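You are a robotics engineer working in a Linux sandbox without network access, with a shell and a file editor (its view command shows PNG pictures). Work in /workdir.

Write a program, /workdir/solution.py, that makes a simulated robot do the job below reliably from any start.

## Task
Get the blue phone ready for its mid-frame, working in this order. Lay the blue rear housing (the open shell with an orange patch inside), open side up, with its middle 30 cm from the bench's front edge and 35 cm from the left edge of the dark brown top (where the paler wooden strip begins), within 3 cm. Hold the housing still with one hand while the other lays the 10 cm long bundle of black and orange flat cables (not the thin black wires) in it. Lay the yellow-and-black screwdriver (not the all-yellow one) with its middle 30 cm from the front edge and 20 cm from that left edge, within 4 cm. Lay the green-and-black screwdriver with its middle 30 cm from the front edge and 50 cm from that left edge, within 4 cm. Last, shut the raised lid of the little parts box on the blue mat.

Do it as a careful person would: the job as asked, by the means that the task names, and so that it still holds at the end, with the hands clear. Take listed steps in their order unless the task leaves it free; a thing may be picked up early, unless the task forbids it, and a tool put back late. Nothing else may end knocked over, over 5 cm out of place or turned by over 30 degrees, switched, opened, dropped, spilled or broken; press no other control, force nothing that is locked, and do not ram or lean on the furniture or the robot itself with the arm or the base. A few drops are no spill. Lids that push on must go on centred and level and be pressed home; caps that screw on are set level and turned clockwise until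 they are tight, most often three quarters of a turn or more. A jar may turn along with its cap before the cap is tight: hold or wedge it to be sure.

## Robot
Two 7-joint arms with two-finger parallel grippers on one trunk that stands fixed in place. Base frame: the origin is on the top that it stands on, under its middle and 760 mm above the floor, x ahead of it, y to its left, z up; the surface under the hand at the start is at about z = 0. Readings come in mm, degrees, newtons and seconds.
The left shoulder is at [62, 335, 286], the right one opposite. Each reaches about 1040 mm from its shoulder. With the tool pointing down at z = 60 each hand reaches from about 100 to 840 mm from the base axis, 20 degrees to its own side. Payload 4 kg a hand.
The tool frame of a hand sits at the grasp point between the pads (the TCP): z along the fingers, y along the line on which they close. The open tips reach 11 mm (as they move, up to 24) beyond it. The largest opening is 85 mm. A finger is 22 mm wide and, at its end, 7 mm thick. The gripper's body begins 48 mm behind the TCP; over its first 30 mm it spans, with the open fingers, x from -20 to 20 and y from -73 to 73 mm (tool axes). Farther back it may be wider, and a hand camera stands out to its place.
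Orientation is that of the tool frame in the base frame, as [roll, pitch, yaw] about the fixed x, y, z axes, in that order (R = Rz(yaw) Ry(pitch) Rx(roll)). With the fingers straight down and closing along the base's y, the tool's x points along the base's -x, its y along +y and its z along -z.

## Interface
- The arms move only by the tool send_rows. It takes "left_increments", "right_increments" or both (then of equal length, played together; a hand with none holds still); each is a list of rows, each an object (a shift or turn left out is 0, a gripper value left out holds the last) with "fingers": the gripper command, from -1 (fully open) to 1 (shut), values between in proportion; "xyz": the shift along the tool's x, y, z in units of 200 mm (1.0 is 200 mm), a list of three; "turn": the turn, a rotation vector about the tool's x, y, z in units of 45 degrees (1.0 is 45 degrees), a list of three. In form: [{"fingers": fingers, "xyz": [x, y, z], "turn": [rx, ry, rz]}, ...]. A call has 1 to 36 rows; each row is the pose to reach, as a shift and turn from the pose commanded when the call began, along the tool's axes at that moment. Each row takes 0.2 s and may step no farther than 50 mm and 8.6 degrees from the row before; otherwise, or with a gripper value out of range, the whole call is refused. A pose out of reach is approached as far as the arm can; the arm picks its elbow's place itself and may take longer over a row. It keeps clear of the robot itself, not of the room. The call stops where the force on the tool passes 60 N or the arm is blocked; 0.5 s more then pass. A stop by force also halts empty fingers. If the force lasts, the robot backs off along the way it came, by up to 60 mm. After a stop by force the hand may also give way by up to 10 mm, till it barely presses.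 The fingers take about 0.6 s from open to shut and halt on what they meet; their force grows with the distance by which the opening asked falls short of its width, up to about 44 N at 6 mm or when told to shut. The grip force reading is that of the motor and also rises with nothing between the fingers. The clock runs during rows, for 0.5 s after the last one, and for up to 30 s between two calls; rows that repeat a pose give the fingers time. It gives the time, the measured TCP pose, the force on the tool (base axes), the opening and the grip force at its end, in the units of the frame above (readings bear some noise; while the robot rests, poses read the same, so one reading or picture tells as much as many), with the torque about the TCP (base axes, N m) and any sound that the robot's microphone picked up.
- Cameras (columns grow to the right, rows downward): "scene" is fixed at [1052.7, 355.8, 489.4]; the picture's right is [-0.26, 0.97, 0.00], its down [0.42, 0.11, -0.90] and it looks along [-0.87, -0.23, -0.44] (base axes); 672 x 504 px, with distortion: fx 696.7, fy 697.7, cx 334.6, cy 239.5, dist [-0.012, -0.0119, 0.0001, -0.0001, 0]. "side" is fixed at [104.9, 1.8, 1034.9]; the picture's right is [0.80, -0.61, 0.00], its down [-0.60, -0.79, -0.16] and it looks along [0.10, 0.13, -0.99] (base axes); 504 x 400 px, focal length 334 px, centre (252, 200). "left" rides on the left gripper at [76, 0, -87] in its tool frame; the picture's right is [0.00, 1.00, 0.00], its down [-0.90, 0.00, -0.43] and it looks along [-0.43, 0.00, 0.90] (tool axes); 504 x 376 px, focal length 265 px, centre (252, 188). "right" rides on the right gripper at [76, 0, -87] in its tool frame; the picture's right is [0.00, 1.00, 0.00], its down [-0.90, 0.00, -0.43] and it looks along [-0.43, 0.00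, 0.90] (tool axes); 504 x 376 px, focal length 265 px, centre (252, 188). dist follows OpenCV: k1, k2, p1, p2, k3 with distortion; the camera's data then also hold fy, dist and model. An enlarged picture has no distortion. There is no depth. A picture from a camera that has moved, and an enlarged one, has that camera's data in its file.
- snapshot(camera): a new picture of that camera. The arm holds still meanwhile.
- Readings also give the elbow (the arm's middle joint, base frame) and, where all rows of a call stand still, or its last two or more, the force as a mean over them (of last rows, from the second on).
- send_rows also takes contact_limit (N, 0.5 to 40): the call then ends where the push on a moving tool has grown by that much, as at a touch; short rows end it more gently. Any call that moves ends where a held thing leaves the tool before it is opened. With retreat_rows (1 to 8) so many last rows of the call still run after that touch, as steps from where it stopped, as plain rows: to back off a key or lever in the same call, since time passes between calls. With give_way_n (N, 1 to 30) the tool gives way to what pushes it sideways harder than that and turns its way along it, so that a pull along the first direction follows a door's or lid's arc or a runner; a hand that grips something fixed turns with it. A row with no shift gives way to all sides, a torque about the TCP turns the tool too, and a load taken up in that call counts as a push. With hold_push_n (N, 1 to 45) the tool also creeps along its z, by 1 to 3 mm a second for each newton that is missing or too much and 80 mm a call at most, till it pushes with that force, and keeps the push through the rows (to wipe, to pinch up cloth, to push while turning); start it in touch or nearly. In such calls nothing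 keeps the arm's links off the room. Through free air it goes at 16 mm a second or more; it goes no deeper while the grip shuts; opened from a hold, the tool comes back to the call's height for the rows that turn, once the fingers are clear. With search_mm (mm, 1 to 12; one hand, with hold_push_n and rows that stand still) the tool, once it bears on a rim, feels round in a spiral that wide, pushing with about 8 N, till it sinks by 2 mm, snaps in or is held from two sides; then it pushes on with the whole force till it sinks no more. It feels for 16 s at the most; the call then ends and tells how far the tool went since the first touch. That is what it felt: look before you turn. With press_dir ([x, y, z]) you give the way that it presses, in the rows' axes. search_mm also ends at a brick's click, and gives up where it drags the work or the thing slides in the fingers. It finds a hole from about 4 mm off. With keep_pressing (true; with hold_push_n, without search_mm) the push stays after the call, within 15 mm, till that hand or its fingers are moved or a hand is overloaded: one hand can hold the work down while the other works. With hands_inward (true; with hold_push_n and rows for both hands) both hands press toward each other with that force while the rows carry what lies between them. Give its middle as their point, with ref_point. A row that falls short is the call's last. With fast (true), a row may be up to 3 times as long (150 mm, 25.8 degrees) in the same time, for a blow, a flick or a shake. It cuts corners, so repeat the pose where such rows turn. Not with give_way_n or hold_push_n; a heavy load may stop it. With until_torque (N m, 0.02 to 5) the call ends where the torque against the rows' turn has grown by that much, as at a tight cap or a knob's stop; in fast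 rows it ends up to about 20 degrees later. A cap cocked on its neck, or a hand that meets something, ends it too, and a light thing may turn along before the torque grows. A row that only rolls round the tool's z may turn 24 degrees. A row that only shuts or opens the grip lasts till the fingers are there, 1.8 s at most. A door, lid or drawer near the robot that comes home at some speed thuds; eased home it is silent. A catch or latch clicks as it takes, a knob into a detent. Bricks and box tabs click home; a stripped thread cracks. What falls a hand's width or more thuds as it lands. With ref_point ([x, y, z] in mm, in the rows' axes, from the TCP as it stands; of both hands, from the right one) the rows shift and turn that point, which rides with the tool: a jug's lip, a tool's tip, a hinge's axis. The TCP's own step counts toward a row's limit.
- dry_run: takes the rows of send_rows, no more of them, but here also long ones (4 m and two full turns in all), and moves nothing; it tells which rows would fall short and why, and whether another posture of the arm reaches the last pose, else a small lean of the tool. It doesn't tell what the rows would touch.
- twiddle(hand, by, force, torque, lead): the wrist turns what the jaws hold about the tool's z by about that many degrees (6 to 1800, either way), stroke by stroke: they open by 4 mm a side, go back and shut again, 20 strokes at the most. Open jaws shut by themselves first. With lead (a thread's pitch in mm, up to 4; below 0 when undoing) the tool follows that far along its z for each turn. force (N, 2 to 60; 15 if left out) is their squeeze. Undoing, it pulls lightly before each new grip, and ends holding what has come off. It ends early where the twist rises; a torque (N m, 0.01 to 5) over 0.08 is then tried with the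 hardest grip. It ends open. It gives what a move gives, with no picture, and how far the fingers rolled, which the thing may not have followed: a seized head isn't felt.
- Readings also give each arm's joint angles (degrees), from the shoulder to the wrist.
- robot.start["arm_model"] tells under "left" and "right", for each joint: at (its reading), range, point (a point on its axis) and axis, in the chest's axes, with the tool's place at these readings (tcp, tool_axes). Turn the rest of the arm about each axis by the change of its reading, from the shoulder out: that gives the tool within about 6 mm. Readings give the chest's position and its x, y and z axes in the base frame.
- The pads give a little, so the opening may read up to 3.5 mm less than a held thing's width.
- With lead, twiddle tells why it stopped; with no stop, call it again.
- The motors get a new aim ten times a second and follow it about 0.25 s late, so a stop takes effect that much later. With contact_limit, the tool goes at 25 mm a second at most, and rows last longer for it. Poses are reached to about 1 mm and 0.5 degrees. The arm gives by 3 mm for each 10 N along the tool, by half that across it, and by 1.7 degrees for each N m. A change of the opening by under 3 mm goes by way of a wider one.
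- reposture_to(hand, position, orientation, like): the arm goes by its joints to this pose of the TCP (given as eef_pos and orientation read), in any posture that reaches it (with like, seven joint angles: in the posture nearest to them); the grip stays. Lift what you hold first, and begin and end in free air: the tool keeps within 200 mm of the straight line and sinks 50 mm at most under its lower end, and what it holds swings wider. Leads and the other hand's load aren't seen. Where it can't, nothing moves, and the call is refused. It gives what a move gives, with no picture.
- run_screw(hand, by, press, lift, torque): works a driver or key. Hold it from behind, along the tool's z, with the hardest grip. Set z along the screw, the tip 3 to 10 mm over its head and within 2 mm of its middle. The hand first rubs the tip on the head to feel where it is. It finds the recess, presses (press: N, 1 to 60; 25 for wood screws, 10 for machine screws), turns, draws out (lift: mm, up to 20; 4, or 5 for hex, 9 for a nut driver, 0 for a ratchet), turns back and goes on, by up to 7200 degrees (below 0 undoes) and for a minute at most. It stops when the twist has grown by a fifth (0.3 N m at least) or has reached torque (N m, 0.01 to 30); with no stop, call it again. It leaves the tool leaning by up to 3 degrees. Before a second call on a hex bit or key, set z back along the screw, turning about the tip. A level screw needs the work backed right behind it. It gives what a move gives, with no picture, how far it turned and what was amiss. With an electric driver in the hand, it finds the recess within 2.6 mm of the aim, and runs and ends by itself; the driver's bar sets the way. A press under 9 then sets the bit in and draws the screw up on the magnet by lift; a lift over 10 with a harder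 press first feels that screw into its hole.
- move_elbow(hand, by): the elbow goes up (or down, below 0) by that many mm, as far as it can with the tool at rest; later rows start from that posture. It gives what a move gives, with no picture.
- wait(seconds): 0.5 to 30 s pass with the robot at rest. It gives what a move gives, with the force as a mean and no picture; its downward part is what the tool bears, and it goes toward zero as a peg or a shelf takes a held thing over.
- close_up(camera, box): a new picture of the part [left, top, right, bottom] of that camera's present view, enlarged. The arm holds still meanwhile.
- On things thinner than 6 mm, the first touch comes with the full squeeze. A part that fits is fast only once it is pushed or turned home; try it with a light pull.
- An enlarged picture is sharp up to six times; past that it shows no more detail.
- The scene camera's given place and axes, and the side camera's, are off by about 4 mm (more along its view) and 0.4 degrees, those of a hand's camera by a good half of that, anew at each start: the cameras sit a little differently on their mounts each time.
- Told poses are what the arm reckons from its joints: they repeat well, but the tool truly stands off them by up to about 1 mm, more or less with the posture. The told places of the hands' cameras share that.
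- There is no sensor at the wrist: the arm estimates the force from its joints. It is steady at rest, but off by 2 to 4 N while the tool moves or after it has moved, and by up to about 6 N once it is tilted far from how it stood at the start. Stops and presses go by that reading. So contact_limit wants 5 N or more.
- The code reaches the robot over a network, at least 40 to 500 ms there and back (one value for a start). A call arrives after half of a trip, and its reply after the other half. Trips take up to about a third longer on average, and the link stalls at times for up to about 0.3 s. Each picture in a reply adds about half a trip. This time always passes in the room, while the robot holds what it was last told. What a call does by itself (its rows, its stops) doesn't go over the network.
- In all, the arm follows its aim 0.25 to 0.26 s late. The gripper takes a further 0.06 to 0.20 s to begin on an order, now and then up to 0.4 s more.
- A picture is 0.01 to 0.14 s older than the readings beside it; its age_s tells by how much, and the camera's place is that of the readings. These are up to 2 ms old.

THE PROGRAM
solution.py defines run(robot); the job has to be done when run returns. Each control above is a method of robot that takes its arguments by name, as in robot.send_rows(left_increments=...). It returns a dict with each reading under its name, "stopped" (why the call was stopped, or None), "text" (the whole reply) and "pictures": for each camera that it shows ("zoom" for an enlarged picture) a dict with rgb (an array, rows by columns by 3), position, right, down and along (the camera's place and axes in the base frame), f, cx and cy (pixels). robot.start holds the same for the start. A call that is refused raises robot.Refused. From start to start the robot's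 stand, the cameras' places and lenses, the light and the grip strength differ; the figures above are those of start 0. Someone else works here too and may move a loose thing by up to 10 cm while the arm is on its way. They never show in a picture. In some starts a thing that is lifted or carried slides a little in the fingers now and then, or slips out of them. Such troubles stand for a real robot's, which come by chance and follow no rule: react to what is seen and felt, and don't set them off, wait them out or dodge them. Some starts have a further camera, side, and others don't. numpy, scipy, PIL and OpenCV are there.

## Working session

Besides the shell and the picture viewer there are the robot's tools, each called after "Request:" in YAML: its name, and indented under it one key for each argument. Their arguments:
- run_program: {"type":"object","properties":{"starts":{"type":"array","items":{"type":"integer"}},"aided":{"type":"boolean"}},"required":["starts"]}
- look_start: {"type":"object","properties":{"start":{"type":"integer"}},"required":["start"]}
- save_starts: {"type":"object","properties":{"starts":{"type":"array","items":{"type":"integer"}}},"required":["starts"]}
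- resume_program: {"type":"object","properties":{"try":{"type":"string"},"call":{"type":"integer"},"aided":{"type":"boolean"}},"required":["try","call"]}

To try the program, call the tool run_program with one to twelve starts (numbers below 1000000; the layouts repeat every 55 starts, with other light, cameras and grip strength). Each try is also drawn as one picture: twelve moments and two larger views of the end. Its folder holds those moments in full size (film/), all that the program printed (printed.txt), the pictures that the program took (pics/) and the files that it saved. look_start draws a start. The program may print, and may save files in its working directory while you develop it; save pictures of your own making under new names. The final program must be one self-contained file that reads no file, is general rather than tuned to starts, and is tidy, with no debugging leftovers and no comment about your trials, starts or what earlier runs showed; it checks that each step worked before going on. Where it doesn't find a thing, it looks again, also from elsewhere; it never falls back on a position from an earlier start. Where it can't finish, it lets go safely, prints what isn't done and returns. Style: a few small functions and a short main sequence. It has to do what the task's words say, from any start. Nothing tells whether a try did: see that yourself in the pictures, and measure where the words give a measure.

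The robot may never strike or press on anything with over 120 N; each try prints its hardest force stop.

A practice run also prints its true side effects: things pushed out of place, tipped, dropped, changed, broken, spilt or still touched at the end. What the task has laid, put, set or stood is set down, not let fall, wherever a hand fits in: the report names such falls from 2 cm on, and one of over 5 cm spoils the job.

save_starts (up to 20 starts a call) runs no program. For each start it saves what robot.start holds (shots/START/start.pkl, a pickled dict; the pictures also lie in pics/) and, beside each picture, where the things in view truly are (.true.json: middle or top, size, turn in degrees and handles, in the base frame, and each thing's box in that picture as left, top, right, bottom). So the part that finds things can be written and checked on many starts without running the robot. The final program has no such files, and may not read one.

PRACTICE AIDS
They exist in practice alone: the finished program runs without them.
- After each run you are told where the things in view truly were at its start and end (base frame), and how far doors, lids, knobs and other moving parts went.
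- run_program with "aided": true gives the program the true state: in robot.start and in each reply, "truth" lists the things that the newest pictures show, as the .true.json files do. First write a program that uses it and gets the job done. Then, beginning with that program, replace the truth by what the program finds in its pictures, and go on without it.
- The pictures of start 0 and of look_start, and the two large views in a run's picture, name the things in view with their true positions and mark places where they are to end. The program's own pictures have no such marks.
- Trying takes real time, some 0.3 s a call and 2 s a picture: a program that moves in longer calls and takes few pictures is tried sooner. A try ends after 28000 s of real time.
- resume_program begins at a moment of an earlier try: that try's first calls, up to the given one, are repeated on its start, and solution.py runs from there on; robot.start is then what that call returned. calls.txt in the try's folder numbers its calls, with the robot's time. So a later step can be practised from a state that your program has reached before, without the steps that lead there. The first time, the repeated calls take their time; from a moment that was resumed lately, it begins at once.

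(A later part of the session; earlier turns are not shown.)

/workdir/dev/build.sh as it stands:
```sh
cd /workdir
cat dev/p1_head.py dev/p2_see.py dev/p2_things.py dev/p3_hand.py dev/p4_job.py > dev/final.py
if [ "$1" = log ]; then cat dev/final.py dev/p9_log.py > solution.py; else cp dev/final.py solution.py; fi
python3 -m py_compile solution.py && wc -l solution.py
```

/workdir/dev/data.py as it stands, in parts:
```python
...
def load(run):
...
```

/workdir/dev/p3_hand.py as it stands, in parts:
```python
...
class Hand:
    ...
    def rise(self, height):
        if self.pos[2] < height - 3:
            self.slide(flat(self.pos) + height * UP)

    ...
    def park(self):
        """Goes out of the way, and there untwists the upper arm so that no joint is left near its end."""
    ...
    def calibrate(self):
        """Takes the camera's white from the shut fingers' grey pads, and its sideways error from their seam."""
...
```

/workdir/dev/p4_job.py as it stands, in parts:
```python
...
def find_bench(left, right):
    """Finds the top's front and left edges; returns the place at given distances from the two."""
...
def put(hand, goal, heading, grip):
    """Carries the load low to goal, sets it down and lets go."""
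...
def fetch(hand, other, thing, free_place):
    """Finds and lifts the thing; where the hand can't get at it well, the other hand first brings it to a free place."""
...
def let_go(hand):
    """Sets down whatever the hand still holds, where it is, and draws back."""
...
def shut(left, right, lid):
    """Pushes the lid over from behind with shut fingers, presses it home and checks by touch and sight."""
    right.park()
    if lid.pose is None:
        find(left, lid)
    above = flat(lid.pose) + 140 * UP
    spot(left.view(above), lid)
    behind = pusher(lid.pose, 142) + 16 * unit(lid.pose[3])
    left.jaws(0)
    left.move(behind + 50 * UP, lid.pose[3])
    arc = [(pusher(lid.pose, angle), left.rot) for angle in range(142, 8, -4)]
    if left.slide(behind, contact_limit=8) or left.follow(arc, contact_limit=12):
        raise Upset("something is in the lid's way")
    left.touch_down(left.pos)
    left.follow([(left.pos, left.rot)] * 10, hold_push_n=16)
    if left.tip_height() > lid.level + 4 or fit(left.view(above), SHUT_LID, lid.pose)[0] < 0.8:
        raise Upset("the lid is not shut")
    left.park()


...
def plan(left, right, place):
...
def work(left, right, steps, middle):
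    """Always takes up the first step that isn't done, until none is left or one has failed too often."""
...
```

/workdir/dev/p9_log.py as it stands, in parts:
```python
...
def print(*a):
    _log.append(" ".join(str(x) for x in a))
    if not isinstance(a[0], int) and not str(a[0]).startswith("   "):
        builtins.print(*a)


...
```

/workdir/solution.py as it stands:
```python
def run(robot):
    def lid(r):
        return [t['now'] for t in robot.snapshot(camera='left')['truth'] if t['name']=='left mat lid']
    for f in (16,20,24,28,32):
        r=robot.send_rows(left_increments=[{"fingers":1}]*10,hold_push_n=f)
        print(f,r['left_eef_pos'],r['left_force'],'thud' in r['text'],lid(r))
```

```bash
cd /workdir; sed -i 's/hold_push_n=16/hold_push_n=24/' dev/p4_job.py; for r in runs/01[1-4]*/; do echo -n "$r "; for k in "blue rear" "flex cable" "yellow prec" "green prec"; do echo -n "$(grep -c "truth $k" $r/log.txt) "; done; echo; done 2>/dev/null | column -c 160; grep -v snapshot runs/014_start20/log.txt | cut -c1-200 | sed -n '85,125p'
```

```text
80 180s L [110.1, 169.2, 110.5] [180, 24, -29] F [-1, 0, -2] w 85.2 q [16, 30, -51, 134, 12, 46, -47]
      match cable b 0.84  [106. 163. 331.] err 4.6 1.5 4.0
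82 181s L [109.2, 169.0, 59.3] [-180, 24, -29] F [-1, -2, -2] w 85.2 q [24, 38, -42, 137, 19, 35, -52]
83 183s L [109.1, 169.2, 59.3] [-180, 24, -29] F [-1, -2, -3] w 44.4 q [24, 38, -42, 138, 19, 35, -52]
      truth flex cable bundle [198.0, 161.0, 4.0] -33.0 0
      match cable b 0.00 LOW None 
85 185s L [108.8, 168.7, 110.5] [-180, 24, -29] F [-1, -2, -4] w 44.4 q [16, 30, -50, 135, 11, 46, -47]
86 188s L [125.9, 162.0, 169.2] [-179, 0, 0] F [-2, -1, -2] w 44.4 q [11, -5, -52, 139, -5, 45, -59]
87 190s L [126.0, 161.9, 169.2] [-179, 0, 0] F [-3, -1, -3] w 85.2 q [11, -5, -52, 139, -5, 45, -59]
      match cable b 0.86  [201. 161. 331.] err 2.3 1.7 4.0
89 193s L [203.8, 168.2, 109.9] [180, 8, -29] F [-1, 0, -1] w 85.2 q [6, 22, -48, 135, 20, 39, -41]
      match cable b 0.83  [203. 160. 330.] err 4.6 1.7 3.0
91 194s L [205.6, 166.5, 60.0] [-180, 8, -30] F [-1, -1, -1] w 85.2 q [18, 30, -36, 139, 32, 28, -51]
92 196s L [205.7, 166.0, 60.0] [-180, 8, -30] F [1, -1, 0] w 44.0 q [18, 30, -36, 139, 32, 28, -51]
      match cable b 0.84  [202. 159. 330.] err 4.2 0.4 2.5
94 202s L [205.8, 164.9, 23.2] [-180, 8, -30] F [1, 0, -1] w 44.0 q [27, 35, -25, 140, 40, 19, -58] touch
95 203s L [205.5, 164.8, 25.9] [-180, 8, -30] F [-1, -2, -2] w 44.0 q [26, 35, -26, 140, 39, 20, -57]
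96 204s L [205.5, 164.8, 25.9] [-180, 8, -30] F [0, -1, -2] w 25.6 q [26, 35, -26, 140, 39, 20, -57]
97 206s L [205.3, 165.4, 61.8] [-180, 8, -30] F [-2, 0, -4] w 25.6 q [18, 29, -36, 139, 31, 28, -50]
98 211s L [373.1, 209.7, 62.1] [-180, 8, -125] F [-2, -1, -3] w 25.6 q [-8, 41, -52, 126, 62, 46, 37]
99 218s R [388.8, -89.9, 199.6] [-169, -28, 142] F [-1, 1, 0] w 85.2 q [15, 37, -12, 84, -13, 83, 123]
100 219s R [390.2, -89.3, 199.6] [-169, -28, 142] F [-2, 0, 0] w 85.2 q [16, 37, -12, 84, -12, 83, 123]
101 222s R [245.7, 48.1, 89.8] [-180, -55, 165] F [-1, 2, 0] w 85.2 q [22, 59, -25, 88, -23, 72, 138]
      truth flex cable bundle [370.0, 218.0, 40.0] -128.0 0
      match housing 0.92  [191.  62. 346.] err -1.2 0.8 0.5
103 223s R [241.5, 48.2, 44.8] [-180, -55, 165] F [0, 1, -1] w 85.2 q [23, 64, -24, 87, -22, 68, 140]
      match housing 0.91  [192.  62. 346.] err -0.8 1.1 0.5
105 229s R [241.4, 50.0, 14.7] [180, -55, 166] F [0, 1, 1] w 85.2 q [23, 68, -24, 86, -22, 66, 142] touch
106 230s R [241.8, 49.2, 17.9] [180, -55, 166] F [0, 1, -1] w 85.2 q [23, 67, -24, 86, -22, 66, 142]
107 232s R [241.8, 49.1, 17.9] [-180, -55, 166] F [0, 1, 0] w 74.8 q [23, 67, -24, 86, -22, 66, 141]
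108 235s L [208.4, 160.8, 61.7] [175, -3, -174] F [1, 0, -2] w 25.6 q [3, 45, -67, 139, 60, 47, 57]
109 236s R [241.8, 49.1, 17.9] [-180, -55, 166] F [0, 2, 1] w 74.8 q [23, 67, -24, 86, -22, 66, 141]
110 238s L [182.3, 57.9, 62.1] [180, 8, 165] F [-1, -2, -1] w 25.6 q [29, 44, -64, 136, 74, 48, 47]
111 242s L [182.1, 57.1, 30.7] [180, 8, 165] F [0, -1, -1] w 25.6 q [33, 48, -58, 137, 83, 47, 39] touch
112 244s L [182.1, 57.0, 30.7] [180, 8, 165] F [0, -1, -2] w 44.4 q [33, 48, -58, 137, 83, 47, 39]
113 246s L [181.5, 57.4, 110.1] [180, 8, 165] F [-1, -1, -3] w 44.4 q [22, 37, -72, 132, 61, 52, 58]
114 249s L [209.4, 161.4, 199.8] [180, 0, -154] F [0, -2, -2] w 44.4 q [-29, 30, -103, 130, 33, 62, 61]
115 255s L [346.6, 460.6, 280.1] [180, 0, -5] F [-3, -1, -1] w 44.4 q [-91, 22, -86, 107, 22, 73, 3]
116 258s L [379.9, 530.2, 300.4] [180, 0, 30] F [-2, -2, -1] w 44.4 q [-81, 22, -67, 95, 21, 77, -20]
117 262s L [380.4, 530.0, 300.0] [180, 0, 30] F [-1, -1, -2] w 44.4 q [-30, 10, 3, 96, -1, 73, 3]
118 264s R [241.9, 49.1, 17.9] [-180, -55, 166] F [-1, 0, -1] w 85.2 q [23, 67, -24, 86, -22, 66, 141]bash: column: command not found
```

```bash
cd /workdir; cat > dev/p8_test.py <<'E'


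# ---- test harness: the robot first strews things to awkward places, then does the job
SCENES = {478: [(0, 0, (55, 120), -15), (1, 1, (70, 215), 20)],
          528: [(0, 0, (95, 50), -15), (2, 2, (70, 215), 30), (3, 3, (60, -140), 60)],
          492: [(1, 1, (30, 150), 60), (2, 2, (190, 370), 80)],
          514: [(1, 0, (130, 205), -15), (1, 1, (215, -20), 100), (3, 3, (-20, 170), 20)],
          }


def _run(robot):
    left, right = Hand(robot, "left"), Hand(robot, "right")
    for hand in (left, right):
        hand.rise(270)
        hand.park()
        hand.calibrate()
    place = find_bench(left, right)
    steps = plan(left, right, place)
    for done, which, at, heading in SCENES[int(round(robot.start["left_eef_pos"][0]))]:
        work(left, right, steps[:done], place(300, 350))
        thing = steps[which].thing
        before = thing.pose
        print("SCENE", thing.name, at)
        hand, other = (left, right) if which == 1 and at[1] > 100 or at[1] > 300 else (right, left)
        try:
            put(hand, np.array([*at, 0.0]), heading, fetch(hand, other, thing, place(325, 500)))
        except Upset as trouble:
            print("SCENE trouble", trouble)
        let_go(hand)
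        thing.pose = before
    work(left, right, steps, place(300, 350))
    let_go(left)
    let_go(right)
    print("undone", [step.words for step in steps if not step.done])
E
sh dev/build.sh log; cat dev/p8_test.py >> solution.py
```

```text
781 solution.py
```

Request:
run_program:
  starts: [0,3,6,9]
  aided: true

```text
start 0: the program ran to its end; ended at 606 s after 348 calls; force stops 0; side effects: none; picture: runs/016_start0/film.png
truly, at the start (base frame, mm): blue rear housing middle [326.0, 290.0, 10.0], turned 48.0 degrees; repair bench top [194.0, -182.0, 0.0], turned -90.0 degrees; flex cable bundle middle [518.0, 222.0, 12.0], turned 93.0 degrees; yellow precision screwdriver middle [371.0, 165.0, 10.0], turned -156.0 degrees; green precision screwdriver middle [375.0, 121.0, 10.0], turned -6.0 degrees; left mat lid middle [569.0, 85.0, 29.0], turned to 142.0 degrees (shut 0.0, open 142.0); alcohol spray bottle trigger middle [510.0, -214.0, 180.0], turned to -0.0 degrees (shut 0.0, open 20.0); earpiece speaker middle [516.0, 468.0, 33.0], turned -19.0 degrees; small shield can middle [499.0, 473.0, 28.0], turned -78.0 degrees; earpiece speaker middle [515.0, 470.0, 29.0], turned -29.0 degrees; rusty vibration motor middle [496.0, 484.0, 30.0], turned -163.0 degrees; syringe cap middle [478.0, 400.0, 12.0], turned -90.0 degrees; small shield can middle [489.0, 496.0, 28.0], turned -48.0 degrees; burnt flux tin middle [509.0, 379.0, 12.0], turned -90.0 degrees; small shield can middle [501.0, 499.0, 28.0], turned -24.0 degrees; solder wire spool middle [525.0, 430.0, 14.0], turned -138.0 degrees
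truly, at the end (base frame, mm): blue rear housing middle [138.0, 106.0, 4.0], turned -15.0 degrees; repair bench top [194.0, -182.0, 0.0], turned -90.0 degrees; flex cable bundle middle [71.0, 230.0, 4.0], turned -164.0 degrees; yellow precision screwdriver middle [371.0, 165.0, 10.0], turned -156.0 degrees; green precision screwdriver middle [375.0, 121.0, 10.0], turned -6.0 degrees; left mat lid middle [569.0, 85.0, 29.0], turned to 142.0 degrees (shut 0.0, open 142.0); yellow tester screwdriver middle [308.0, 171.0, 9.0], turned 40.0 degrees; alcohol spray bottle trigger middle [510.0, -214.0, 180.0], turned to -0.0 degrees (shut 0.0, open 20.0); gold-faced chip middle [267.0, 421.0, 5.0], turned -76.0 degrees; gold-faced chip middle [265.0, 435.0, 5.0], turned -76.0 degrees; yellow chip holder middle [261.0, 449.0, 4.0], turned 96.0 degrees; dark blue circuit board middle [321.0, 414.0, 4.0], turned 49.0 degrees; black SIM tray middle [361.0, 180.0, 3.0], turned 118.0 degrees; olive circuit board middle [354.0, 375.0, 4.0], turned 18.0 degrees; small shielded board middle [306.0, 451.0, 2.0], turned 19.0 degrees; gold back cover middle [330.0, -145.0, 3.0], turned -4.0 degrees
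truly, parts that move: left mat lid turns from 0 (shut) to 142 (open) degrees: 142 at the start, 142 to 142 on the way, 142 at the end; alcohol spray bottle trigger turns from 0 (shut) to 20 (open) degrees: -0 at the start, -0 to -0 on the way, -0 at the end; right mat lid turns from 0 (shut) to 142 (open) degrees: -0 at the start, -0 to -0 on the way, -0 at the end; middle mat lid turns from 0 (shut) to 142 (open) degrees: -0 at the start, -0 to -0 on the way, -0 at the end
the right hand can't reach [149. 106. 200.]
While drawing back: the left hand can't reach [380. 530. 300.]
While drawing back: the left hand can't reach [380. 530. 300.]
While drawing back: the left hand can't reach [380. 530. 300.]
Trouble: the right hand can't reach [149. 106. 200.]
While drawing back: the left hand can't reach [380. 530. 300.]
While drawing back: the left hand can't reach [380. 530. 300.]
While drawing back: the left hand can't reach [380. 530. 300.]
Trouble: the right hand can't reach [149. 106. 200.]
While drawing back: the left hand can't reach [380. 530. 300.]
While drawing back: the left hand can't reach [380. 530. 300.]
While drawing back: the left hand can't reach [380. 530. 300.]
Trouble: the right hand can't reach [149. 106. 200.]
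While drawing back: the left hand can't reach [380. 530. 300.]
While drawing back: the left hand can't reach [380. 530. 300.]
While drawing back: the left hand can't reach [380. 530. 300.]
Trouble: the right hand can't reach [149. 106. 200.]
While drawing back: the left hand can't reach [380. 530. 300.]
While drawing back: the left hand can't reach [380. 530. 300.]
While drawing back: the left hand can't reach [380. 530. 300.]
Trouble: the right hand can't reach [149. 106. 200.]
While drawing back: the left hand can't reach [380. 530. 300.]
While drawing back: the left hand can't reach [380. 530. 300.]
While drawing back: the left hand can't reach [380. 530. 300.]
Trouble: the right hand can't reach [149. 106. 200.]
While drawing back: the left hand can't reach [380. 530. 300.]
While drawing back: the left hand can't reach [380. 530. 300.]
While drawing back: the left hand can't reach [380. 530. 300.]
Trouble: the right hand can't reach [149. 106. 200.]
While drawing back: the left hand can't reach [380. 530. 300.]
While drawing back: the left hand can't reach [380. 530. 300.]
While drawing back: the left hand can't reach [380. 530. 300.]
Trouble: the right hand can't reach [149. 106. 200.]
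While drawing back: the left hand can't reach [380. 530. 300.]
While drawing back: the left hand can't reach [380. 530. 300.]
While drawing back: the left hand can't reach [380. 530. 300.]
While drawing back: the left hand can't reach [380. 530. 300.]
While drawing back: the left hand can't reach [380. 530. 300.]
While drawing back: the left hand can't reach [380. 530. 300.]
undone ['lay the cable bundle in the housing', 'lay the yellow-and-black screwdriver', 'lay the green-and-black screwdriver', 'shut the lid']

start 3: the program ran to its end; ended at 464 s after 218 calls; force stops 0; side effects: none; picture: runs/016_start3/film.png
truly, at the start (base frame, mm): blue rear housing middle [326.0, 290.0, 10.0], turned 48.0 degrees; repair bench top [194.0, -183.0, 0.0], turned -90.0 degrees; flex cable bundle middle [518.0, 222.0, 12.0], turned 93.0 degrees; yellow precision screwdriver middle [371.0, 165.0, 10.0], turned -156.0 degrees; green precision screwdriver middle [375.0, 121.0, 10.0], turned -6.0 degrees; left mat lid middle [569.0, 85.0, 29.0], turned to 142.0 degrees (shut 0.0, open 142.0); small shield can middle [501.0, 499.0, 28.0], turned -24.0 degrees; rusty vibration motor middle [496.0, 484.0, 30.0], turned -163.0 degrees; small shield can middle [489.0, 496.0, 28.0], turned -48.0 degrees; earpiece speaker middle [517.0, 468.0, 33.0], turned -19.0 degrees; earpiece speaker middle [515.0, 470.0, 29.0], turned -29.0 degrees; small shield can middle [499.0, 473.0, 28.0], turned -78.0 degrees; round speaker magnet middle [502.0, 485.0, 14.0], turned -88.0 degrees; white phone frame middle [526.0, 617.0, 21.0], turned 15.0 degrees; solder wire spool middle [525.0, 430.0, 14.0], turned -138.0 degrees; teal phone body middle [517.0, 687.0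, 39.0], turned 5.0 degrees
truly, at the end (base frame, mm): blue rear housing middle [136.0, 110.0, 4.0], turned -14.0 degrees; repair bench top [194.0, -183.0, 0.0], turned -90.0 degrees; flex cable bundle middle [133.0, 112.0, 8.0], turned -18.0 degrees; yellow precision screwdriver middle [92.0, 213.0, 8.0], turned -150.0 degrees; green precision screwdriver middle [61.0, -152.0, 8.0], turned 56.0 degrees; left mat lid middle [569.0, 85.0, 29.0], turned to 142.0 degrees (shut 0.0, open 142.0); alcohol spray bottle trigger middle [510.0, -214.0, 180.0], turned to -0.0 degrees (shut 0.0, open 20.0); black wallet middle [222.0, 605.0, 122.0], turned -86.0 degrees; dark rubber block middle [253.0, 652.0, 119.0], turned -89.0 degrees; glue carton middle [256.0, 605.0, 67.0], turned -88.0 degrees; opened black phone middle [368.0, 607.0, 26.0], turned 8.0 degrees; long tweezers middle [274.0, 732.0, 116.0], turned -94.0 degrees; swab carton middle [259.0, 647.0, 67.0], turned -95.0 degrees; black back cover middle [372.0, 603.0, 20.0], turned 3.0 degrees; pink and blue toothbrush middle [365.0, 508.0, 13.0], turned 3.0 degrees; yellow basket middle [252.0, 657.0, 65.0], turned -92.0 degrees
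truly, parts that move: left mat lid turns from 0 (shut) to 142 (open) degrees: 142 at the start, 142 to 142 on the way, 142 at the end; alcohol spray bottle trigger turns from 0 (shut) to 20 (open) degrees: -0 at the start, -0 to -0 on the way, -0 at the end; hot plate power button slides from 0 (shut) to 2 (open) mm: -0 at the start, -0 to -0 on the way, -0 at the end
SCENE housing (95, 50)
SCENE trouble the right hand felt nothing under it
While drawing back: the right hand felt nothing under it
While drawing back: the right hand felt nothing under it
Trouble: the fingers don't hold the housing
SCENE yellow-and-black screwdriver (70, 215)
SCENE trouble the right hand can't reach [ 89. 226.  65.]
Trouble: the right hand can't reach [106. 222. 110.]
Trouble: the right hand can't reach [105. 222. 110.]
Trouble: the right hand can't reach [105. 222. 110.]
Trouble: the right hand can't reach [105. 222. 110.]
Trouble: the right hand can't reach [105. 222. 110.]
Trouble: the right hand can't reach [105. 222. 110.]
SCENE green-and-black screwdriver (60, -140)
undone ['lay the yellow-and-black screwdriver', 'lay the green-and-black screwdriver', 'shut the lid']

start 6: the program ran to its end; ended at 683 s after 442 calls; force stops 0; side effects: none; picture: runs/016_start6/film.png
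truly, at the start (base frame, mm): blue rear housing middle [326.0, 290.0, 10.0], turned 48.0 degrees; repair bench top [194.0, -183.0, 0.0], turned -90.0 degrees; flex cable bundle middle [518.0, 222.0, 12.0], turned 93.0 degrees; yellow precision screwdriver middle [371.0, 165.0, 10.0], turned -156.0 degrees; green precision screwdriver middle [375.0, 121.0, 10.0], turned -6.0 degrees; left mat lid middle [569.0, 85.0, 29.0], turned to 142.0 degrees (shut 0.0, open 142.0); alcohol spray bottle trigger middle [510.0, -214.0, 180.0], turned to -0.0 degrees (shut 0.0, open 20.0); right mat lid middle [519.0, -6.0, 12.0], turned to -0.0 degrees (shut 0.0, open 142.0); beige rag middle [398.0, -26.0, 10.0], its own corners [[313.0, 9.0, 3.0], [349.0, -103.0, 2.0], [474.0, -55.0, 6.0], [452.0, 47.0, 8.0]], 73% lying open; green lens cloth middle [449.0, 14.0, 4.0], its own corners [[420.0, 47.0, 3.0], [428.0, -22.0, 4.0], [430.0, -27.0, 5.0], [419.0, 42.0, 4.0]], 56% lying open; pink SIM tray middle [482.0, 21.0, 3.0], turned -95.0 degrees; middle mat lid middle [519.0, 39.0, 12.0], turned to -0.0 degrees (shut 0.0, open 142.0); dark grey phone middle [370.0, 34.0, 9.0], turned 13.0 degrees; small rubber boot middle [456.0, 71.0, 3.0], turned 93.0 degrees; red camera cover middle [471.0, -150.0, 1.0], turned -90.0 degrees; large camera module middle [505.0, 74.0, 4.0], turned -95.0 degrees
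truly, at the end (base frame, mm): blue rear housing middle [145.0, 107.0, 4.0], turned -14.0 degrees; repair bench top [194.0, -183.0, 0.0], turned -90.0 degrees; flex cable bundle middle [143.0, 108.0, 8.0], turned -17.0 degrees; yellow precision screwdriver middle [109.0, 355.0, 8.0], turned -99.0 degrees; green precision screwdriver middle [375.0, 121.0, 10.0], turned -6.0 degrees; left mat lid middle [569.0, 85.0, 29.0], turned to 142.0 degrees (shut 0.0, open 142.0); gold-faced chip middle [267.0, 421.0, 5.0], turned -76.0 degrees; gold-faced chip middle [265.0, 435.0, 5.0], turned -76.0 degrees; yellow chip holder middle [261.0, 449.0, 4.0], turned 96.0 degrees; dark blue circuit board middle [321.0, 414.0, 4.0], turned 49.0 degrees; small shielded board middle [306.0, 451.0, 2.0], turned 19.0 degrees; black wallet middle [222.0, 605.0, 122.0], turned -86.0 degrees; dark rubber block middle [253.0, 652.0, 119.0], turned -89.0 degrees; card reader board middle [329.0, 454.0, 4.0], turned 20.0 degrees; olive circuit board middle [354.0, 375.0, 4.0], turned 18.0 degrees; green circuit board middle [343.0, 440.0, 6.0], turned 20.0 degrees
truly, parts that move: left mat lid turns from 0 (shut) to 142 (open) degrees: 142 at the start, 142 to 142 on the way, 142 at the end; alcohol spray bottle trigger turns from 0 (shut) to 20 (open) degrees: -0 at the start, -0 to -0 on the way, -0 at the end; right mat lid turns from 0 (shut) to 142 (open) degrees: -0 at the start, -0 to -0 on the way, -0 at the end; middle mat lid turns from 0 (shut) to 142 (open) degrees: -0 at the start, -0 to -0 on the way, -0 at the end; hot plate dial turns from -50 (shut) to 50 (open) degrees: -50 at the start, -50 to -50 on the way, -50 at the end
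n't reach [ 300. -170.  300.]
While drawing back: the right hand can't reach [ 300. -170.  300.]
While drawing back: the right hand can't reach [ 300. -170.  300.]
Trouble: the right hand can't reach [152. 105. 200.]
While drawing back: the right hand can't reach [ 300. -170.  300.]
While drawing back: the right hand can't reach [ 300. -170.  300.]
While drawing back: the right hand can't reach [ 300. -170.  300.]
Trouble: the right hand can't reach [152. 105. 200.]
While drawing back: the right hand can't reach [ 300. -170.  300.]
While drawing back: the right hand can't reach [ 300. -170.  300.]
While drawing back: the right hand can't reach [ 300. -170.  300.]
Trouble: the right hand can't reach [152. 105. 200.]
While drawing back: the right hand can't reach [ 300. -170.  300.]
While drawing back: the right hand can't reach [ 300. -170.  300.]
While drawing back: the right hand can't reach [ 300. -170.  300.]
Trouble: the right hand can't reach [152. 105. 200.]
While drawing back: the right hand can't reach [ 300. -170.  300.]
While drawing back: the right hand can't reach [ 300. -170.  300.]
While drawing back: the right hand can't reach [ 300. -170.  300.]
Trouble: the right hand can't reach [152. 105. 200.]
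While drawing back: the right hand can't reach [ 300. -170.  300.]
While drawing back: the right hand can't reach [ 300. -170.  300.]
While drawing back: the right hand can't reach [ 300. -170.  300.]
Trouble: the right hand can't reach [152. 105. 200.]
While drawing back: the right hand can't reach [ 300. -170.  300.]
While drawing back: the right hand can't reach [ 300. -170.  300.]
While drawing back: the right hand can't reach [ 300. -170.  300.]
Trouble: the right hand can't reach [152. 105. 200.]
While drawing back: the right hand can't reach [ 300. -170.  300.]
While drawing back: the right hand can't reach [ 300. -170.  300.]
While drawing back: the right hand can't reach [ 300. -170.  300.]
Trouble: the right hand can't reach [152. 105. 200.]
While drawing back: the right hand can't reach [ 300. -170.  300.]
While drawing back: the right hand can't reach [ 300. -170.  300.]
While drawing back: the right hand can't reach [ 300. -170.  300.]
While drawing back: the right hand can't reach [ 300. -170.  300.]
While drawing back: the right hand can't reach [ 300. -170.  300.]
While drawing back: the right hand can't reach [ 300. -170.  300.]
undone ['lay the yellow-and-black screwdriver', 'lay the green-and-black screwdriver', 'shut the lid']

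start 9: the program ran to its end; ended at 637 s after 260 calls; force stops 0; side effects: green precision screwdriver was let fall 2 cm into its place; picture: runs/016_start9/film.png
truly, at the start (base frame, mm): blue rear housing middle [326.0, 290.0, 10.0], turned 48.0 degrees; repair bench top [194.0, -183.0, 0.0], turned -90.0 degrees; flex cable bundle middle [518.0, 222.0, 12.0], turned 93.0 degrees; yellow precision screwdriver middle [371.0, 165.0, 10.0], turned -156.0 degrees; green precision screwdriver middle [375.0, 121.0, 10.0], turned -6.0 degrees; left mat lid middle [569.0, 85.0, 29.0], turned to 142.0 degrees (shut 0.0, open 142.0); small shield can middle [501.0, 499.0, 28.0], turned -24.0 degrees; small shield can middle [489.0, 496.0, 28.0], turned -48.0 degrees; rusty vibration motor middle [496.0, 484.0, 30.0], turned -163.0 degrees; earpiece speaker middle [517.0, 468.0, 33.0], turned -19.0 degrees; small shield can middle [499.0, 473.0, 28.0], turned -78.0 degrees; earpiece speaker middle [515.0, 470.0, 29.0], turned -29.0 degrees; white phone frame middle [526.0, 617.0, 21.0], turned 15.0 degrees; round speaker magnet middle [502.0, 485.0, 14.0], turned -88.0 degrees; dark grey phone middle [370.0, 34.0, 9.0], turned 13.0 degrees; teal phone body middle [517.0, 687.0, 39.0], turned 5.0 degrees
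truly, at the end (base frame, mm): blue rear housing middle [139.0, 110.0, 4.0], turned 165.0 degrees; repair bench top [194.0, -183.0, 0.0], turned -90.0 degrees; flex cable bundle middle [128.0, 114.0, 9.0], turned -18.0 degrees; yellow precision screwdriver middle [148.0, 253.0, 8.0], turned 165.0 degrees; green precision screwdriver middle [53.0, 65.0, 8.0], turned 1.0 degrees; left mat lid middle [569.0, 85.0, 29.0], turned to 142.0 degrees (shut 0.0, open 142.0); alcohol spray bottle trigger middle [510.0, -214.0, 180.0], turned to -0.0 degrees (shut 0.0, open 20.0); black wallet middle [222.0, 605.0, 122.0], turned -86.0 degrees; dark rubber block middle [253.0, 652.0, 119.0], turned -89.0 degrees; glue carton middle [256.0, 605.0, 67.0], turned -88.0 degrees; opened black phone middle [368.0, 607.0, 26.0], turned 8.0 degrees; long tweezers middle [274.0, 732.0, 116.0], turned -94.0 degrees; swab carton middle [259.0, 647.0, 67.0], turned -95.0 degrees; black back cover middle [372.0, 603.0, 20.0], turned 3.0 degrees; pink and blue toothbrush middle [365.0, 508.0, 13.0], turned 3.0 degrees; small shield can middle [489.0, 496.0, 28.0], turned -48.0 degrees
truly, parts that move: left mat lid turns from 0 (shut) to 142 (open) degrees: 142 at the start, 142 to 142 on the way, 142 at the end; alcohol spray bottle trigger turns from 0 (shut) to 20 (open) degrees: -0 at the start, -0 to -0 on the way, -0 at the end; hot plate dial turns from -50 (shut) to 50 (open) degrees: -50 at the start, -50 to -50 on the way, -50 at the end
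SCENE housing (130, 205)
SCENE cable bundle (215, -20)
SCENE trouble stopped in row 2 (right hand): the held thing left the tool; the commanded pose is now the measured one
SCENE green-and-black screwdriver (-20, 170)
Trouble: the right hand can't reach [130. -46.  63.]
While drawing back: the right hand felt nothing under it
While drawing back: the right hand felt nothing under it
Trouble: the left hand can't reach [45. 66. 60.]
Trouble: the left hand can't reach [46. 66. 60.]
Trouble: the left hand can't reach [45. 66. 60.]
Trouble: the left hand can't reach [45. 66. 60.]
Trouble: the left hand can't reach [45. 66. 60.]
undone ['lay the green-and-black screwdriver', 'shut the lid']
```

```bash
cd /workdir; show(){ grep -v snapshot runs/016_start$1/log.txt | sed -e 's/ F \[[^]]*\]//' -e 's/hand out of reach, approached as far as the arm can//' | cut -c1-230 | grep -m$2 -B$3 -A$4 -E "rouble|While"; }; echo == 0; show 0 1 12 6; echo == 3; show 3 4 7 2; 
```

```text
== 0
18 37s L [379.0, 530.8, 300.4] [180, 0, 30] w 84.7 q [-28, 10, 5, 96, -1, 74, 3]
19 40s R [420.6, 189.1, 229.0] [180, 0, 0] w 84.7 q [55, 49, 0, 45, 0, 86, -55]
      match housing 0.87  [326. 289.  48.] err -0.8 -0.1 -0.5
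21 45s R [303.3, 265.5, 109.6] [180, 0, 48] w 84.7 q [64, 56, -9, 53, 8, 72, -24]
      match housing 0.85  [326. 287.  47.] err -2.5 -2.4 -1.0
23 48s R [304.5, 264.2, 49.3] [-180, 0, 47] w 84.7 q [64, 60, -8, 58, 8, 63, -25]
      match housing 0.84  [325. 285.  46.] err -4.9 -2.7 -1.5
25 54s R [302.7, 261.2, 12.5] [-180, 0, 47] w 84.7 q [64, 62, -8, 60, 9, 58, -26] touch
26 55s R [303.8, 260.9, 17.2] [-180, 0, 47] w 84.7 q [64, 62, -8, 60, 8, 59, -25]
27 57s R [303.8, 261.0, 17.4] [-180, 0, 47] w 75.6 q [64, 62, -8, 60, 8, 59, -25]
28 58s R [303.5, 260.9, 53.0] [-180, 0, 47] w 75.6 q [64, 59, -8, 59, 8, 63, -25]
29 60s R [164.8, 196.6, 52.6] [180, 0, 17] w 0.0 q [78, 47, -1, 86, 1, 48, -62] stopped in row 8 (right hand): the held thing left the tool; the commanded pose is now the measured one
SCENE trouble stopped in row 8 (right hand): the held thing left the tool; the commanded pose is now the measured one
30 62s R [167.0, 196.9, 52.6] [180, 0, 17] w 0.0 q [78, 47, -1, 86, 1, 48, -62]
31 64s R [167.0, 196.9, 52.6] [180, 0, 17] w 84.7 q [78, 47, -1, 86, 1, 48, -62]
32 66s R [167.4, 196.9, 110.1] [180, 0, 17] w 84.7 q [78, 42, -1, 83, 1, 55, -62]
33 70s R [299.6, -170.2, 299.9] [180, 0, 30] w 84.7 q [40, -2, 7, 110, 0, 72, -4]
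34 73s R [417.9, 190.0, 228.7] [180, 0, 0] w 84.7 q [58, 49, 7, 44, -5, 87, -53]
      truth blue rear housing [277.0, 254.0, 8.0] 36.0 3
== 3
      match housing 0.84  [326. 290.  48.] err 0.2 -0.3 -0.5
23 52s R [304.9, 266.7, 12.6] [-180, 0, 48] w 85.1 q [68, 62, 1, 58, -1, 60, -19] touch
24 53s R [304.9, 266.2, 17.4] [180, 0, 48] w 85.1 q [68, 62, 1, 58, -1, 60, -19]
25 55s R [304.8, 266.3, 17.6] [180, 0, 48] w 75.2 q [68, 62, 1, 58, -1, 60, -19]
26 56s R [304.5, 265.9, 53.6] [180, 0, 48] w 75.2 q [68, 59, 1, 57, -1, 64, -19]
27 61s R [64.1, 59.2, 52.8] [162, 11, -16] w 75.2 q [86, 43, 10, 101, -22, 56, -76]
28 62s R [64.5, 58.7, 50.9] [162, 11, -17] w 75.2 q [86, 43, 10, 101, -23, 56, -76] right : row 3 (row 3: the arm would meet the robot's body; short by 6.0 mm and 0.0 degrees)
SCENE trouble the right hand felt nothing under it
29 64s R [64.5, 58.7, 51.0] [162, 11, -17] w 75.2 q [86, 43, 10, 101, -23, 56, -76]
30 65s R [64.5, 58.7, 51.0] [162, 11, -17] w 75.2 q [86, 43, 10, 101, -23, 56, -76] right : row 2 (row 2: the arm would meet the robot's body; short by 4.0 mm and 0.0 degrees)
While drawing back: the right hand felt nothing under it
31 67s R [64.5, 58.7, 51.0] [162, 11, -17] w 75.2 q [86, 43, 10, 101, -23, 56, -76]
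32 68s R [64.5, 58.7, 51.0] [162, 11, -17] w 75.2 q [86, 43, 10, 101, -23, 56, -76] right : row 2 (row 2: the arm would meet the robot's body; short by 4.0 mm and 0.0 degrees)
While drawing back: the right hand felt nothing under it
33 69s R [64.5, 58.7, 51.0] [162, 11, -17] w 75.2 q [86, 43, 10, 101, -23, 56, -76]
34 71s R [64.5, 58.7, 51.0] [162, 11, -17] w 85.1 q [86, 43, 10, 101, -23, 56, -76]
--
51 106s R [105.0, 45.2, 49.3] [180, 8, -18] w 85.1 q [90, 34, 18, 120, -37, 32, -59]
      match housing 0.79  [ 90.  49. 341.] err -4.0 0.0 -3.0
53 108s R [120.0, 39.1, 49.3] [-180, 0, -19] w 85.1 q [100, 35, 27, 120, -30, 31, -70]
      match housing 0.87  [ 92.  49. 341.] err -2.5 0.4 -3.0
55 114s R [121.8, 38.1, 10.7] [-180, 0, -19] w 85.1 q [96, 40, 21, 121, -34, 25, -66] touch
56 115s R [121.9, 38.9, 15.4] [-180, 0, -19] w 85.1 q [96, 39, 22, 121, -34, 25, -67]
57 117s R [123.2, 42.2, 20.3] [-179, 0, -19] w 61.6 q [96, 38, 22, 121, -33, 26, -67]
Trouble: the fingers don't hold the housing
58 118s R [123.2, 42.0, 20.3] [-179, 0, -19] w 61.2 q [96, 38, 22, 121, -33, 26, -67]
59 120s R [123.3, 41.8, 20.3] [-179, 0, -19] w 61.2 q [96, 38, 22, 121, -33, 26, -67]
```

```bash
cd /workdir; show(){ grep -v snapshot runs/016_start$1/log.txt | sed -e 's/ F \[[^]]*\]//' -e 's/hand out of reach, approached as far as the arm can//' | cut -c1-230 | grep -m$2 -B$3 -A$4 -E "rouble|While"; }; echo == 6; show 6 4 8 3; echo == 9; show 9 5 7 2; 
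```

```text
== 6
      match yellow- 0.73 LOW [274. 461. 112.] err -130.9 146.1 -149.5
190 382s R [329.9, 330.3, 230.9] [-170, -4, 0] w 85.2 q [65, 54, -9, 36, 8, 79, -71]
      match yellow- 0.75 LOW [105. 359. 246.] err -3.6 -4.8 -14.5
192 384s R [249.7, 328.7, 229.7] [-174, -2, 0] w 85.2 q [71, 54, -9, 37, 7, 84, -76]
      match yellow- 0.79 LOW [107. 358. 258.] err -3.0 -2.3 -2.5
194 386s R [190.3, 329.7, 230.1] [-176, -1, 0] w 85.2 q [76, 53, -9, 37, 7, 86, -81]
      match yellow- 0.82 LOW [107. 359. 259.] err -3.5 -2.5 -2.0
196 391s R [137.2, 358.9, 150.6] [-152, 11, 55] w 85.2 q [64, 66, -30, 35, -3, 81, -24] right : row 18 (row 18: the arm would meet the robot's body; short by 8.0 mm and 5.0 degrees)
Trouble: the right hand can't reach [110. 373. 110.]
197 392s R [137.1, 358.9, 150.7] [-152, 11, 55] w 85.2 q [64, 66, -30, 35, -3, 81, -24]
198 394s R [137.1, 358.9, 150.7] [-152, 11, 55] w 85.2 q [64, 66, -30, 35, -3, 81, -24]
199 395s R [137.1, 358.9, 150.7] [-152, 11, 55] w 85.2 q [64, 66, -30, 35, -3, 81, -24] right : row 1 (row 1: the arm would meet the robot's body; short by 29.0 mm and 2.0 degrees)
While drawing back: the right hand can't reach [ 300. -170.  300.]
200 396s R [137.1, 358.9, 150.7] [-152, 11, 55] w 85.2 q [64, 66, -30, 35, -3, 81, -24]
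201 397s R [137.1, 358.9, 150.7] [-152, 11, 55] w 85.2 q [64, 66, -30, 35, -3, 81, -24] right : row 1 (row 1: the arm would meet the robot's body; short by 29.0 mm and 2.0 degrees)
While drawing back: the right hand can't reach [ 300. -170.  300.]
202 399s R [137.1, 358.9, 150.7] [-152, 11, 55] w 85.2 q [64, 66, -30, 35, -3, 81, -24]
203 399s R [137.1, 358.9, 150.7] [-152, 11, 55] w 85.2 q [64, 66, -30, 35, -3, 81, -24] right : row 1 (row 1: the arm would meet the robot's body; short by 29.0 mm and 2.0 degrees)
While drawing back: the right hand can't reach [ 300. -170.  300.]
204 400s R [137.1, 358.9, 150.7] [-152, 11, 55] w 85.2 q [64, 66, -30, 35, -3, 81, -24] right : row 1 (row 1: the arm would meet the robot's body; short by 20.0 mm and 4.0 degrees)
Trouble: the right hand can't reach [152. 105. 200.]
205 402s R [137.1, 358.9, 150.7] [-152, 11, 55] w 85.2 q [64, 66, -30, 35, -3, 81, -24]
== 9
      match cable b 0.89  [517. 219.  96.] err -3.1 1.0 2.5
75 178s R [510.4, 218.2, 60.2] [178, -1, 96] w 85.1 q [47, 69, -14, 34, 14, 76, 40]
76 180s R [510.4, 218.2, 60.5] [178, -1, 96] w 44.5 q [47, 69, -14, 34, 14, 76, 40]
      match cable b 0.87  [517. 219.  95.] err -3.0 0.8 2.0
78 185s R [510.4, 217.8, 32.7] [178, -1, 96] w 44.5 q [47, 71, -14, 35, 14, 73, 40] touch
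79 186s R [510.4, 219.1, 35.3] [178, -1, 96] w 44.5 q [47, 71, -14, 35, 14, 73, 40]
80 188s R [509.4, 220.8, 40.5] [178, -2, 96] w 0.0 q [47, 70, -14, 36, 14, 73, 40] stopped in row 2 (right hand): the held thing left the tool; the commanded pose is now the measured one
SCENE trouble stopped in row 2 (right hand): the held thing left the tool; the commanded pose is now the measured one
81 190s R [509.5, 220.9, 40.5] [178, -2, 96] w 0.0 q [47, 70, -14, 36, 14, 73, 40]
82 192s R [509.5, 221.1, 40.3] [178, -2, 96] w 44.5 q [47, 70, -14, 36, 14, 73, 40]
--
176 414s R [-30.5, 167.2, 59.9] [180, 0, 21] w 38.1 q [103, 43, 5, 93, -4, 45, -76]
      match green-a 0.95  [-19. 171.  20.] err -1.4 0.1 0.0
178 420s R [-33.2, 166.0, 23.2] [180, 0, 21] w 37.6 q [103, 46, 4, 94, -5, 40, -76] touch
179 421s R [-31.9, 165.4, 27.0] [180, 0, 21] w 38.1 q [103, 46, 4, 94, -5, 40, -76]
180 423s R [-32.2, 165.6, 27.0] [180, 0, 21] w 16.3 q [103, 46, 4, 94, -5, 40, -76]
181 424s R [-31.8, 165.2, 63.4] [180, 0, 21] w 16.3 q [103, 42, 5, 93, -4, 45, -76]
182 427s R [47.1, 63.3, 62.6] [164, 21, 15] w 16.3 q [81, 46, -2, 93, -12, 64, -57] right : row 9 (row 9: the arm would meet the robot's body; short by 8.0 mm and 3.0 degrees)
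Trouble: the right hand can't reach [130. -46.  63.]
183 429s R [47.1, 63.5, 62.9] [164, 21, 15] w 16.3 q [81, 46, -2, 93, -12, 64, -57]
184 431s R [47.0, 63.5, 62.9] [164, 21, 15] w 16.3 q [81, 46, -2, 93, -12, 64, -57]
185 432s R [47.1, 63.5, 62.9] [164, 21, 15] w 16.3 q [81, 46, -2, 93, -12, 64, -57] right : row 2 (row 2: the arm would meet the robot's body; short by 4.0 mm and 0.0 degrees)
While drawing back: the right hand felt nothing under it
186 434s R [47.1, 63.5, 62.9] [164, 21, 15] w 16.3 q [81, 46, -2, 93, -12, 64, -57]
187 435s R [47.1, 63.5, 62.9] [164, 21, 15] w 16.3 q [81, 46, -2, 93, -12, 64, -57] right : row 2 (row 2: the arm would meet the robot's body; short by 4.0 mm and 0.0 degrees)
While drawing back: the right hand felt nothing under it
188 437s R [47.0, 63.5, 62.9] [164, 21, 15] w 16.3 q [81, 46, -2, 93, -12, 64, -57]
189 439s R [47.1, 63.4, 62.9] [164, 21, 15] w 38.4 q [81, 46, -2, 93, -12, 64, -57]
--
195 454s R [67.5, 64.1, 170.9] [168, 13, -2] w 85.1 q [78, 30, -4, 96, -10, 68, -77]
      match green-a 0.92  [54. 66.  0.] err 1.0 0.8 -0.5
197 458s R [299.5, -171.2, 300.3] [-180, 0, 30] w 85.1 q [43, -2, 9, 110, 0, 72, -4]
198 464s L [39.6, 65.6, 110.0] [173, 2, 0] w 44.0 q [-49, -17, -127, 140, -38, 28, -47]
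199 466s L [39.8, 65.6, 109.8] [173, 2, 0] w 84.8 q [-49, -17, -127, 140, -38, 28, -47]
      match green-a 0.85  [51. 66.  0.] err -1.6 1.4 -1.0
201 471s L [45.1, 66.8, 67.2] [175, -14, 1] w 84.8 q [-33, -34, -124, 140, -42, 20, -58] left : row 14 (row 14: the arm would meet the robot's body; short by 7.0 mm and 5.0 degrees)
Trouble: the left hand can't reach [45. 66. 60.]
202 473s R [299.1, -170.8, 300.1] [-180, 0, 30] w 85.1 q [43, -2, 9, 110, 0, 72, -4]
203 474s L [45.2, 66.7, 110.2] [174, -14, 1] w 84.8 q [-21, -31, -108, 137, -31, 31, -65]
```

```bash
cd /workdir; f(){ grep -v snapshot runs/016_start$1/log.txt | sed -e 's/ F \[[^]]*\]//' -e 's/hand out of reach, approached as far as the arm can//' | cut -c1-200; }; echo == 0; f 0 | grep -m1 -B16 -A6 "While"; echo == 3;  f 3 | grep -m1 -B3 -A22 "SCENE trouble the right hand can't"; echo == 6; f 6 | grep -A28 "SCENE yellow" | tail -18; python3 - <<'E'
import pickle
s=pickle.load(open('/workdir/shots/0/start.pkl','rb')); print(s['text'][:100]); print(s['arm_model']['left']['point'])
E
```

```text
== 0
      match cable b 0.89  [518. 222.  93.] err -0.3 0.4 0.0
53 116s L [510.3, 221.5, 110.1] [180, 0, -87] w 84.7 q [-8, 39, -33, 98, 26, 51, 51]
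      match cable b 0.89  [517. 223.  93.] err 0.6 1.1 0.0
55 118s L [510.4, 222.3, 59.8] [180, 0, -87] w 84.7 q [-6, 43, -29, 101, 29, 44, 48]
56 120s L [510.4, 222.5, 60.0] [180, 0, -87] w 44.4 q [-6, 43, -29, 101, 29, 44, 48]
      match cable b 0.86  [517. 223.  94.] err 1.3 1.2 0.5
58 125s L [509.8, 222.9, 28.8] [-180, 0, -87] w 44.4 q [-4, 46, -27, 102, 31, 39, 46] touch
59 126s L [510.0, 223.2, 31.3] [-180, 0, -87] w 44.4 q [-4, 46, -27, 102, 31, 39, 47]
60 127s L [509.4, 223.2, 31.6] [-180, 0, -87] w 26.2 q [-4, 46, -27, 102, 31, 39, 47]
61 129s L [510.2, 223.0, 68.0] [-180, 0, -87] w 26.2 q [-6, 42, -30, 101, 28, 45, 49]
62 136s L [71.9, 209.0, 66.5] [-154, -7, 18] w 26.2 q [88, 29, 4, 141, -2, 36, -102]
63 140s L [73.1, 208.1, 30.2] [-154, -7, 18] w 26.2 q [87, 37, 4, 142, -3, 28, -101] touch
64 142s L [73.1, 208.2, 30.7] [-154, -7, 18] w 44.8 q [87, 37, 4, 142, -3, 28, -101]
65 144s L [72.4, 207.5, 109.4] [-155, -7, 18] w 44.4 q [89, 20, 5, 139, -1, 47, -102]
66 145s R [300.7, -169.3, 299.1] [-180, 0, 30] w 85.0 q [55, -2, 21, 110, 1, 72, -4]
67 147s L [124.2, 262.7, 142.1] [-151, -6, 20] w 44.4 q [77, 13, 12, 141, 6, 54, -92] left : row 3 (row 3: the arm would meet the robot's body; short by 7.0 mm and 0.0 degrees)
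While drawing back: the left hand can't reach [380. 530. 300.]
68 148s R [300.7, -169.3, 299.1] [-180, 0, 30] w 85.0 q [55, -2, 21, 110, 1, 72, -4]
69 149s L [124.1, 262.5, 142.0] [-151, -6, 20] w 44.4 q [78, 13, 11, 141, 6, 54, -92] left : row 1 (row 1: the arm would meet the robot's body; short by 29.0 mm and 1.0 degrees)
While drawing back: the left hand can't reach [380. 530. 300.]
70 151s R [300.7, -169.3, 299.1] [-180, 0, 30] w 85.0 q [55, -2, 21, 110, 1, 72, -4]
71 152s L [124.1, 262.5, 142.0] [-151, -6, 20] w 44.4 q [78, 13, 11, 141, 6, 54, -92] left : row 1 (row 1: the arm would meet the robot's body; short by 29.0 mm and 1.0 degrees)
While drawing back: the left hand can't reach [380. 530. 300.]
== 3
127 280s R [391.1, 174.9, 28.4] [-180, 0, 24] w 16.8 q [66, 57, 20, 70, -20, 56, -19]
128 282s R [390.7, 174.6, 64.7] [-180, 0, 24] w 16.8 q [66, 54, 21, 69, -19, 60, -20]
129 284s R [111.3, 223.2, 63.4] [-180, 0, 29] w 16.8 q [96, 48, 20, 82, -18, 53, -41] right : row 10 (row 10: the arm would meet the robot's body; short by 4.0 mm and 0.0 degrees)
SCENE trouble the right hand can't reach [ 89. 226.  65.]
130 286s R [110.9, 223.1, 63.4] [-179, 0, 29] w 16.8 q [96, 48, 20, 83, -19, 52, -41]
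131 291s R [111.1, 223.3, 26.6] [-179, 0, 29] w 16.8 q [96, 51, 19, 84, -20, 48, -40] touch
132 293s R [111.1, 223.3, 26.6] [-179, 0, 29] w 38.4 q [96, 51, 19, 84, -20, 48, -40]
133 294s R [110.4, 223.2, 97.9] [-179, 0, 29] w 38.4 q [96, 45, 21, 81, -18, 56, -42] right : row 5 (row 5: the arm would meet the other arm; short by 13.0 mm and 0.0 degrees)
134 295s R [110.5, 223.0, 97.4] [-179, 0, 29] w 38.4 q [96, 45, 21, 81, -18, 56, -42] right : row 1 (row 1: the arm would meet the other arm; short by 12.0 mm and 0.0 degrees)
135 300s R [302.0, -168.6, 300.2] [-180, 0, 30] w 38.4 q [69, -2, 35, 110, 1, 72, -5]
136 302s R [300.1, -170.5, 300.4] [-180, 0, 30] w 38.4 q [40, -2, 7, 110, 0, 72, -3]
137 306s R [150.2, 108.2, 199.6] [180, 0, 0] w 38.4 q [73, 25, -8, 95, 4, 60, -82]
138 308s R [150.4, 108.1, 199.7] [-180, 0, 0] w 85.1 q [73, 25, -8, 95, 4, 60, -82]
      truth yellow precision screwdriver [92.0, 213.0, 8.0] -150.0 1
      match housing 0.71  [136. 110. 167.] err -0.2 0.1 -179.0
      match cable b 0.82  [130. 113. 344.] err -3.5 0.1 1.5
140 312s R [420.3, 189.1, 229.4] [180, 0, 0] w 85.1 q [54, 49, -4, 45, 3, 86, -57]
      match yellow- 0.79 LOW [ 95. 216. 210.] err -4.3 -1.0 0.0
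142 314s R [520.5, 190.2, 229.9] [-174, -4, 0] w 85.1 q [47, 54, -4, 34, 3, 84, -50]
      match yellow- 0.68 LOW [267. 139.  24.] err -114.7 152.1 174.5
144 317s R [609.3, 189.6, 229.8] [-167, -13, -1] w 85.1 q [42, 56, -4, 34, 4, 72, -44]
      match yellow- 0.45 LOW [445. 378. 111.] err -388.3 33.3 -99.0
146 320s R [329.8, 190.7, 231.0] [180, 0, 0] w 85.1 q [61, 42, -4, 60, 3, 79, -64]
      match yellow- 0.83 LOW [ 94. 215. 210.] err -2.7 -1.0 0.0
148 322s R [249.6, 189.6, 229.8] [180, 0, 0] w 85.1 q [67, 37, -4, 69, 3, 74, -72]
      match yellow- 0.87  [ 93. 215. 210.] err -2.1 -0.7 -0.5
== 6
129 291s L [381.8, 168.6, 25.6] [-180, 0, 24] w 38.4 q [22, 36, -6, 123, 10, 22, -60] touch
130 292s L [381.2, 170.2, 29.4] [-180, 0, 24] w 38.4 q [22, 35, -6, 123, 10, 22, -60]
131 294s L [381.2, 170.3, 29.4] [-180, 0, 24] w 16.4 q [22, 35, -6, 123, 10, 22, -60]
132 295s L [381.2, 170.4, 65.6] [-180, 0, 24] w 16.4 q [21, 30, -7, 121, 8, 29, -59]
133 299s L [191.1, 382.8, 65.4] [-159, 12, 82] w 16.4 q [-17, 28, 6, 140, -4, 36, -53]
134 304s L [193.2, 383.7, 29.2] [-159, 12, 82] w 16.7 q [-18, 36, 5, 140, -5, 28, -52] touch
135 306s L [193.5, 383.9, 29.6] [-159, 12, 82] w 38.1 q [-18, 36, 5, 140, -5, 28, -52]
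136 307s L [194.2, 383.9, 109.5] [-159, 12, 82] w 37.5 q [-15, 20, 8, 137, -2, 47, -54]
137 309s R [300.2, -169.6, 300.3] [180, 0, 30] w 85.2 q [40, -2, 6, 110, 0, 72, -4]
138 313s L [379.1, 528.7, 300.6] [-180, 0, 30] w 37.5 q [-27, 10, 6, 97, -1, 73, 3]
139 316s R [151.8, 105.6, 199.7] [180, 0, 0] w 85.2 q [72, 25, -9, 96, 4, 60, -82]
      truth yellow precision screwdriver [180.0, 370.0, 8.0] -101.0 1
      match housing 0.77  [145. 106. 166.] err -0.1 -0.6 179.5
      match cable b 0.85  [141. 109. 345.] err -2.2 0.3 2.0
141 320s R [420.4, 189.3, 231.1] [180, 0, 0] w 85.2 q [54, 49, -5, 44, 4, 86, -57]
      match yellow- 0.67 LOW [270. 140.  29.] err 208.4 132.6 130.0
143 322s R [520.5, 189.9, 229.4] [-174, -5, 0] w 85.2 q [47, 54, -5, 36, 4, 83, -49]
      match yellow- 0.74 LOW [270. 141.  30.] err 207.4 132.2 131.5
clock: 0.0
left_eef_pos: [477.6, 406.2, 244.7]
left_orientation: [180.0, 0.0, 180.0]
left_force: [0.
[[60.0, 330.0, -128.3], [62.4, 334.8, 0.0], [143.9, 300.8, 191.1], [225.0, 255.7, 380.0], [393.2, 353.8, 305.4], [477.5, 406.3, 268.6], [477.6, 406.2, 101.1]]
```

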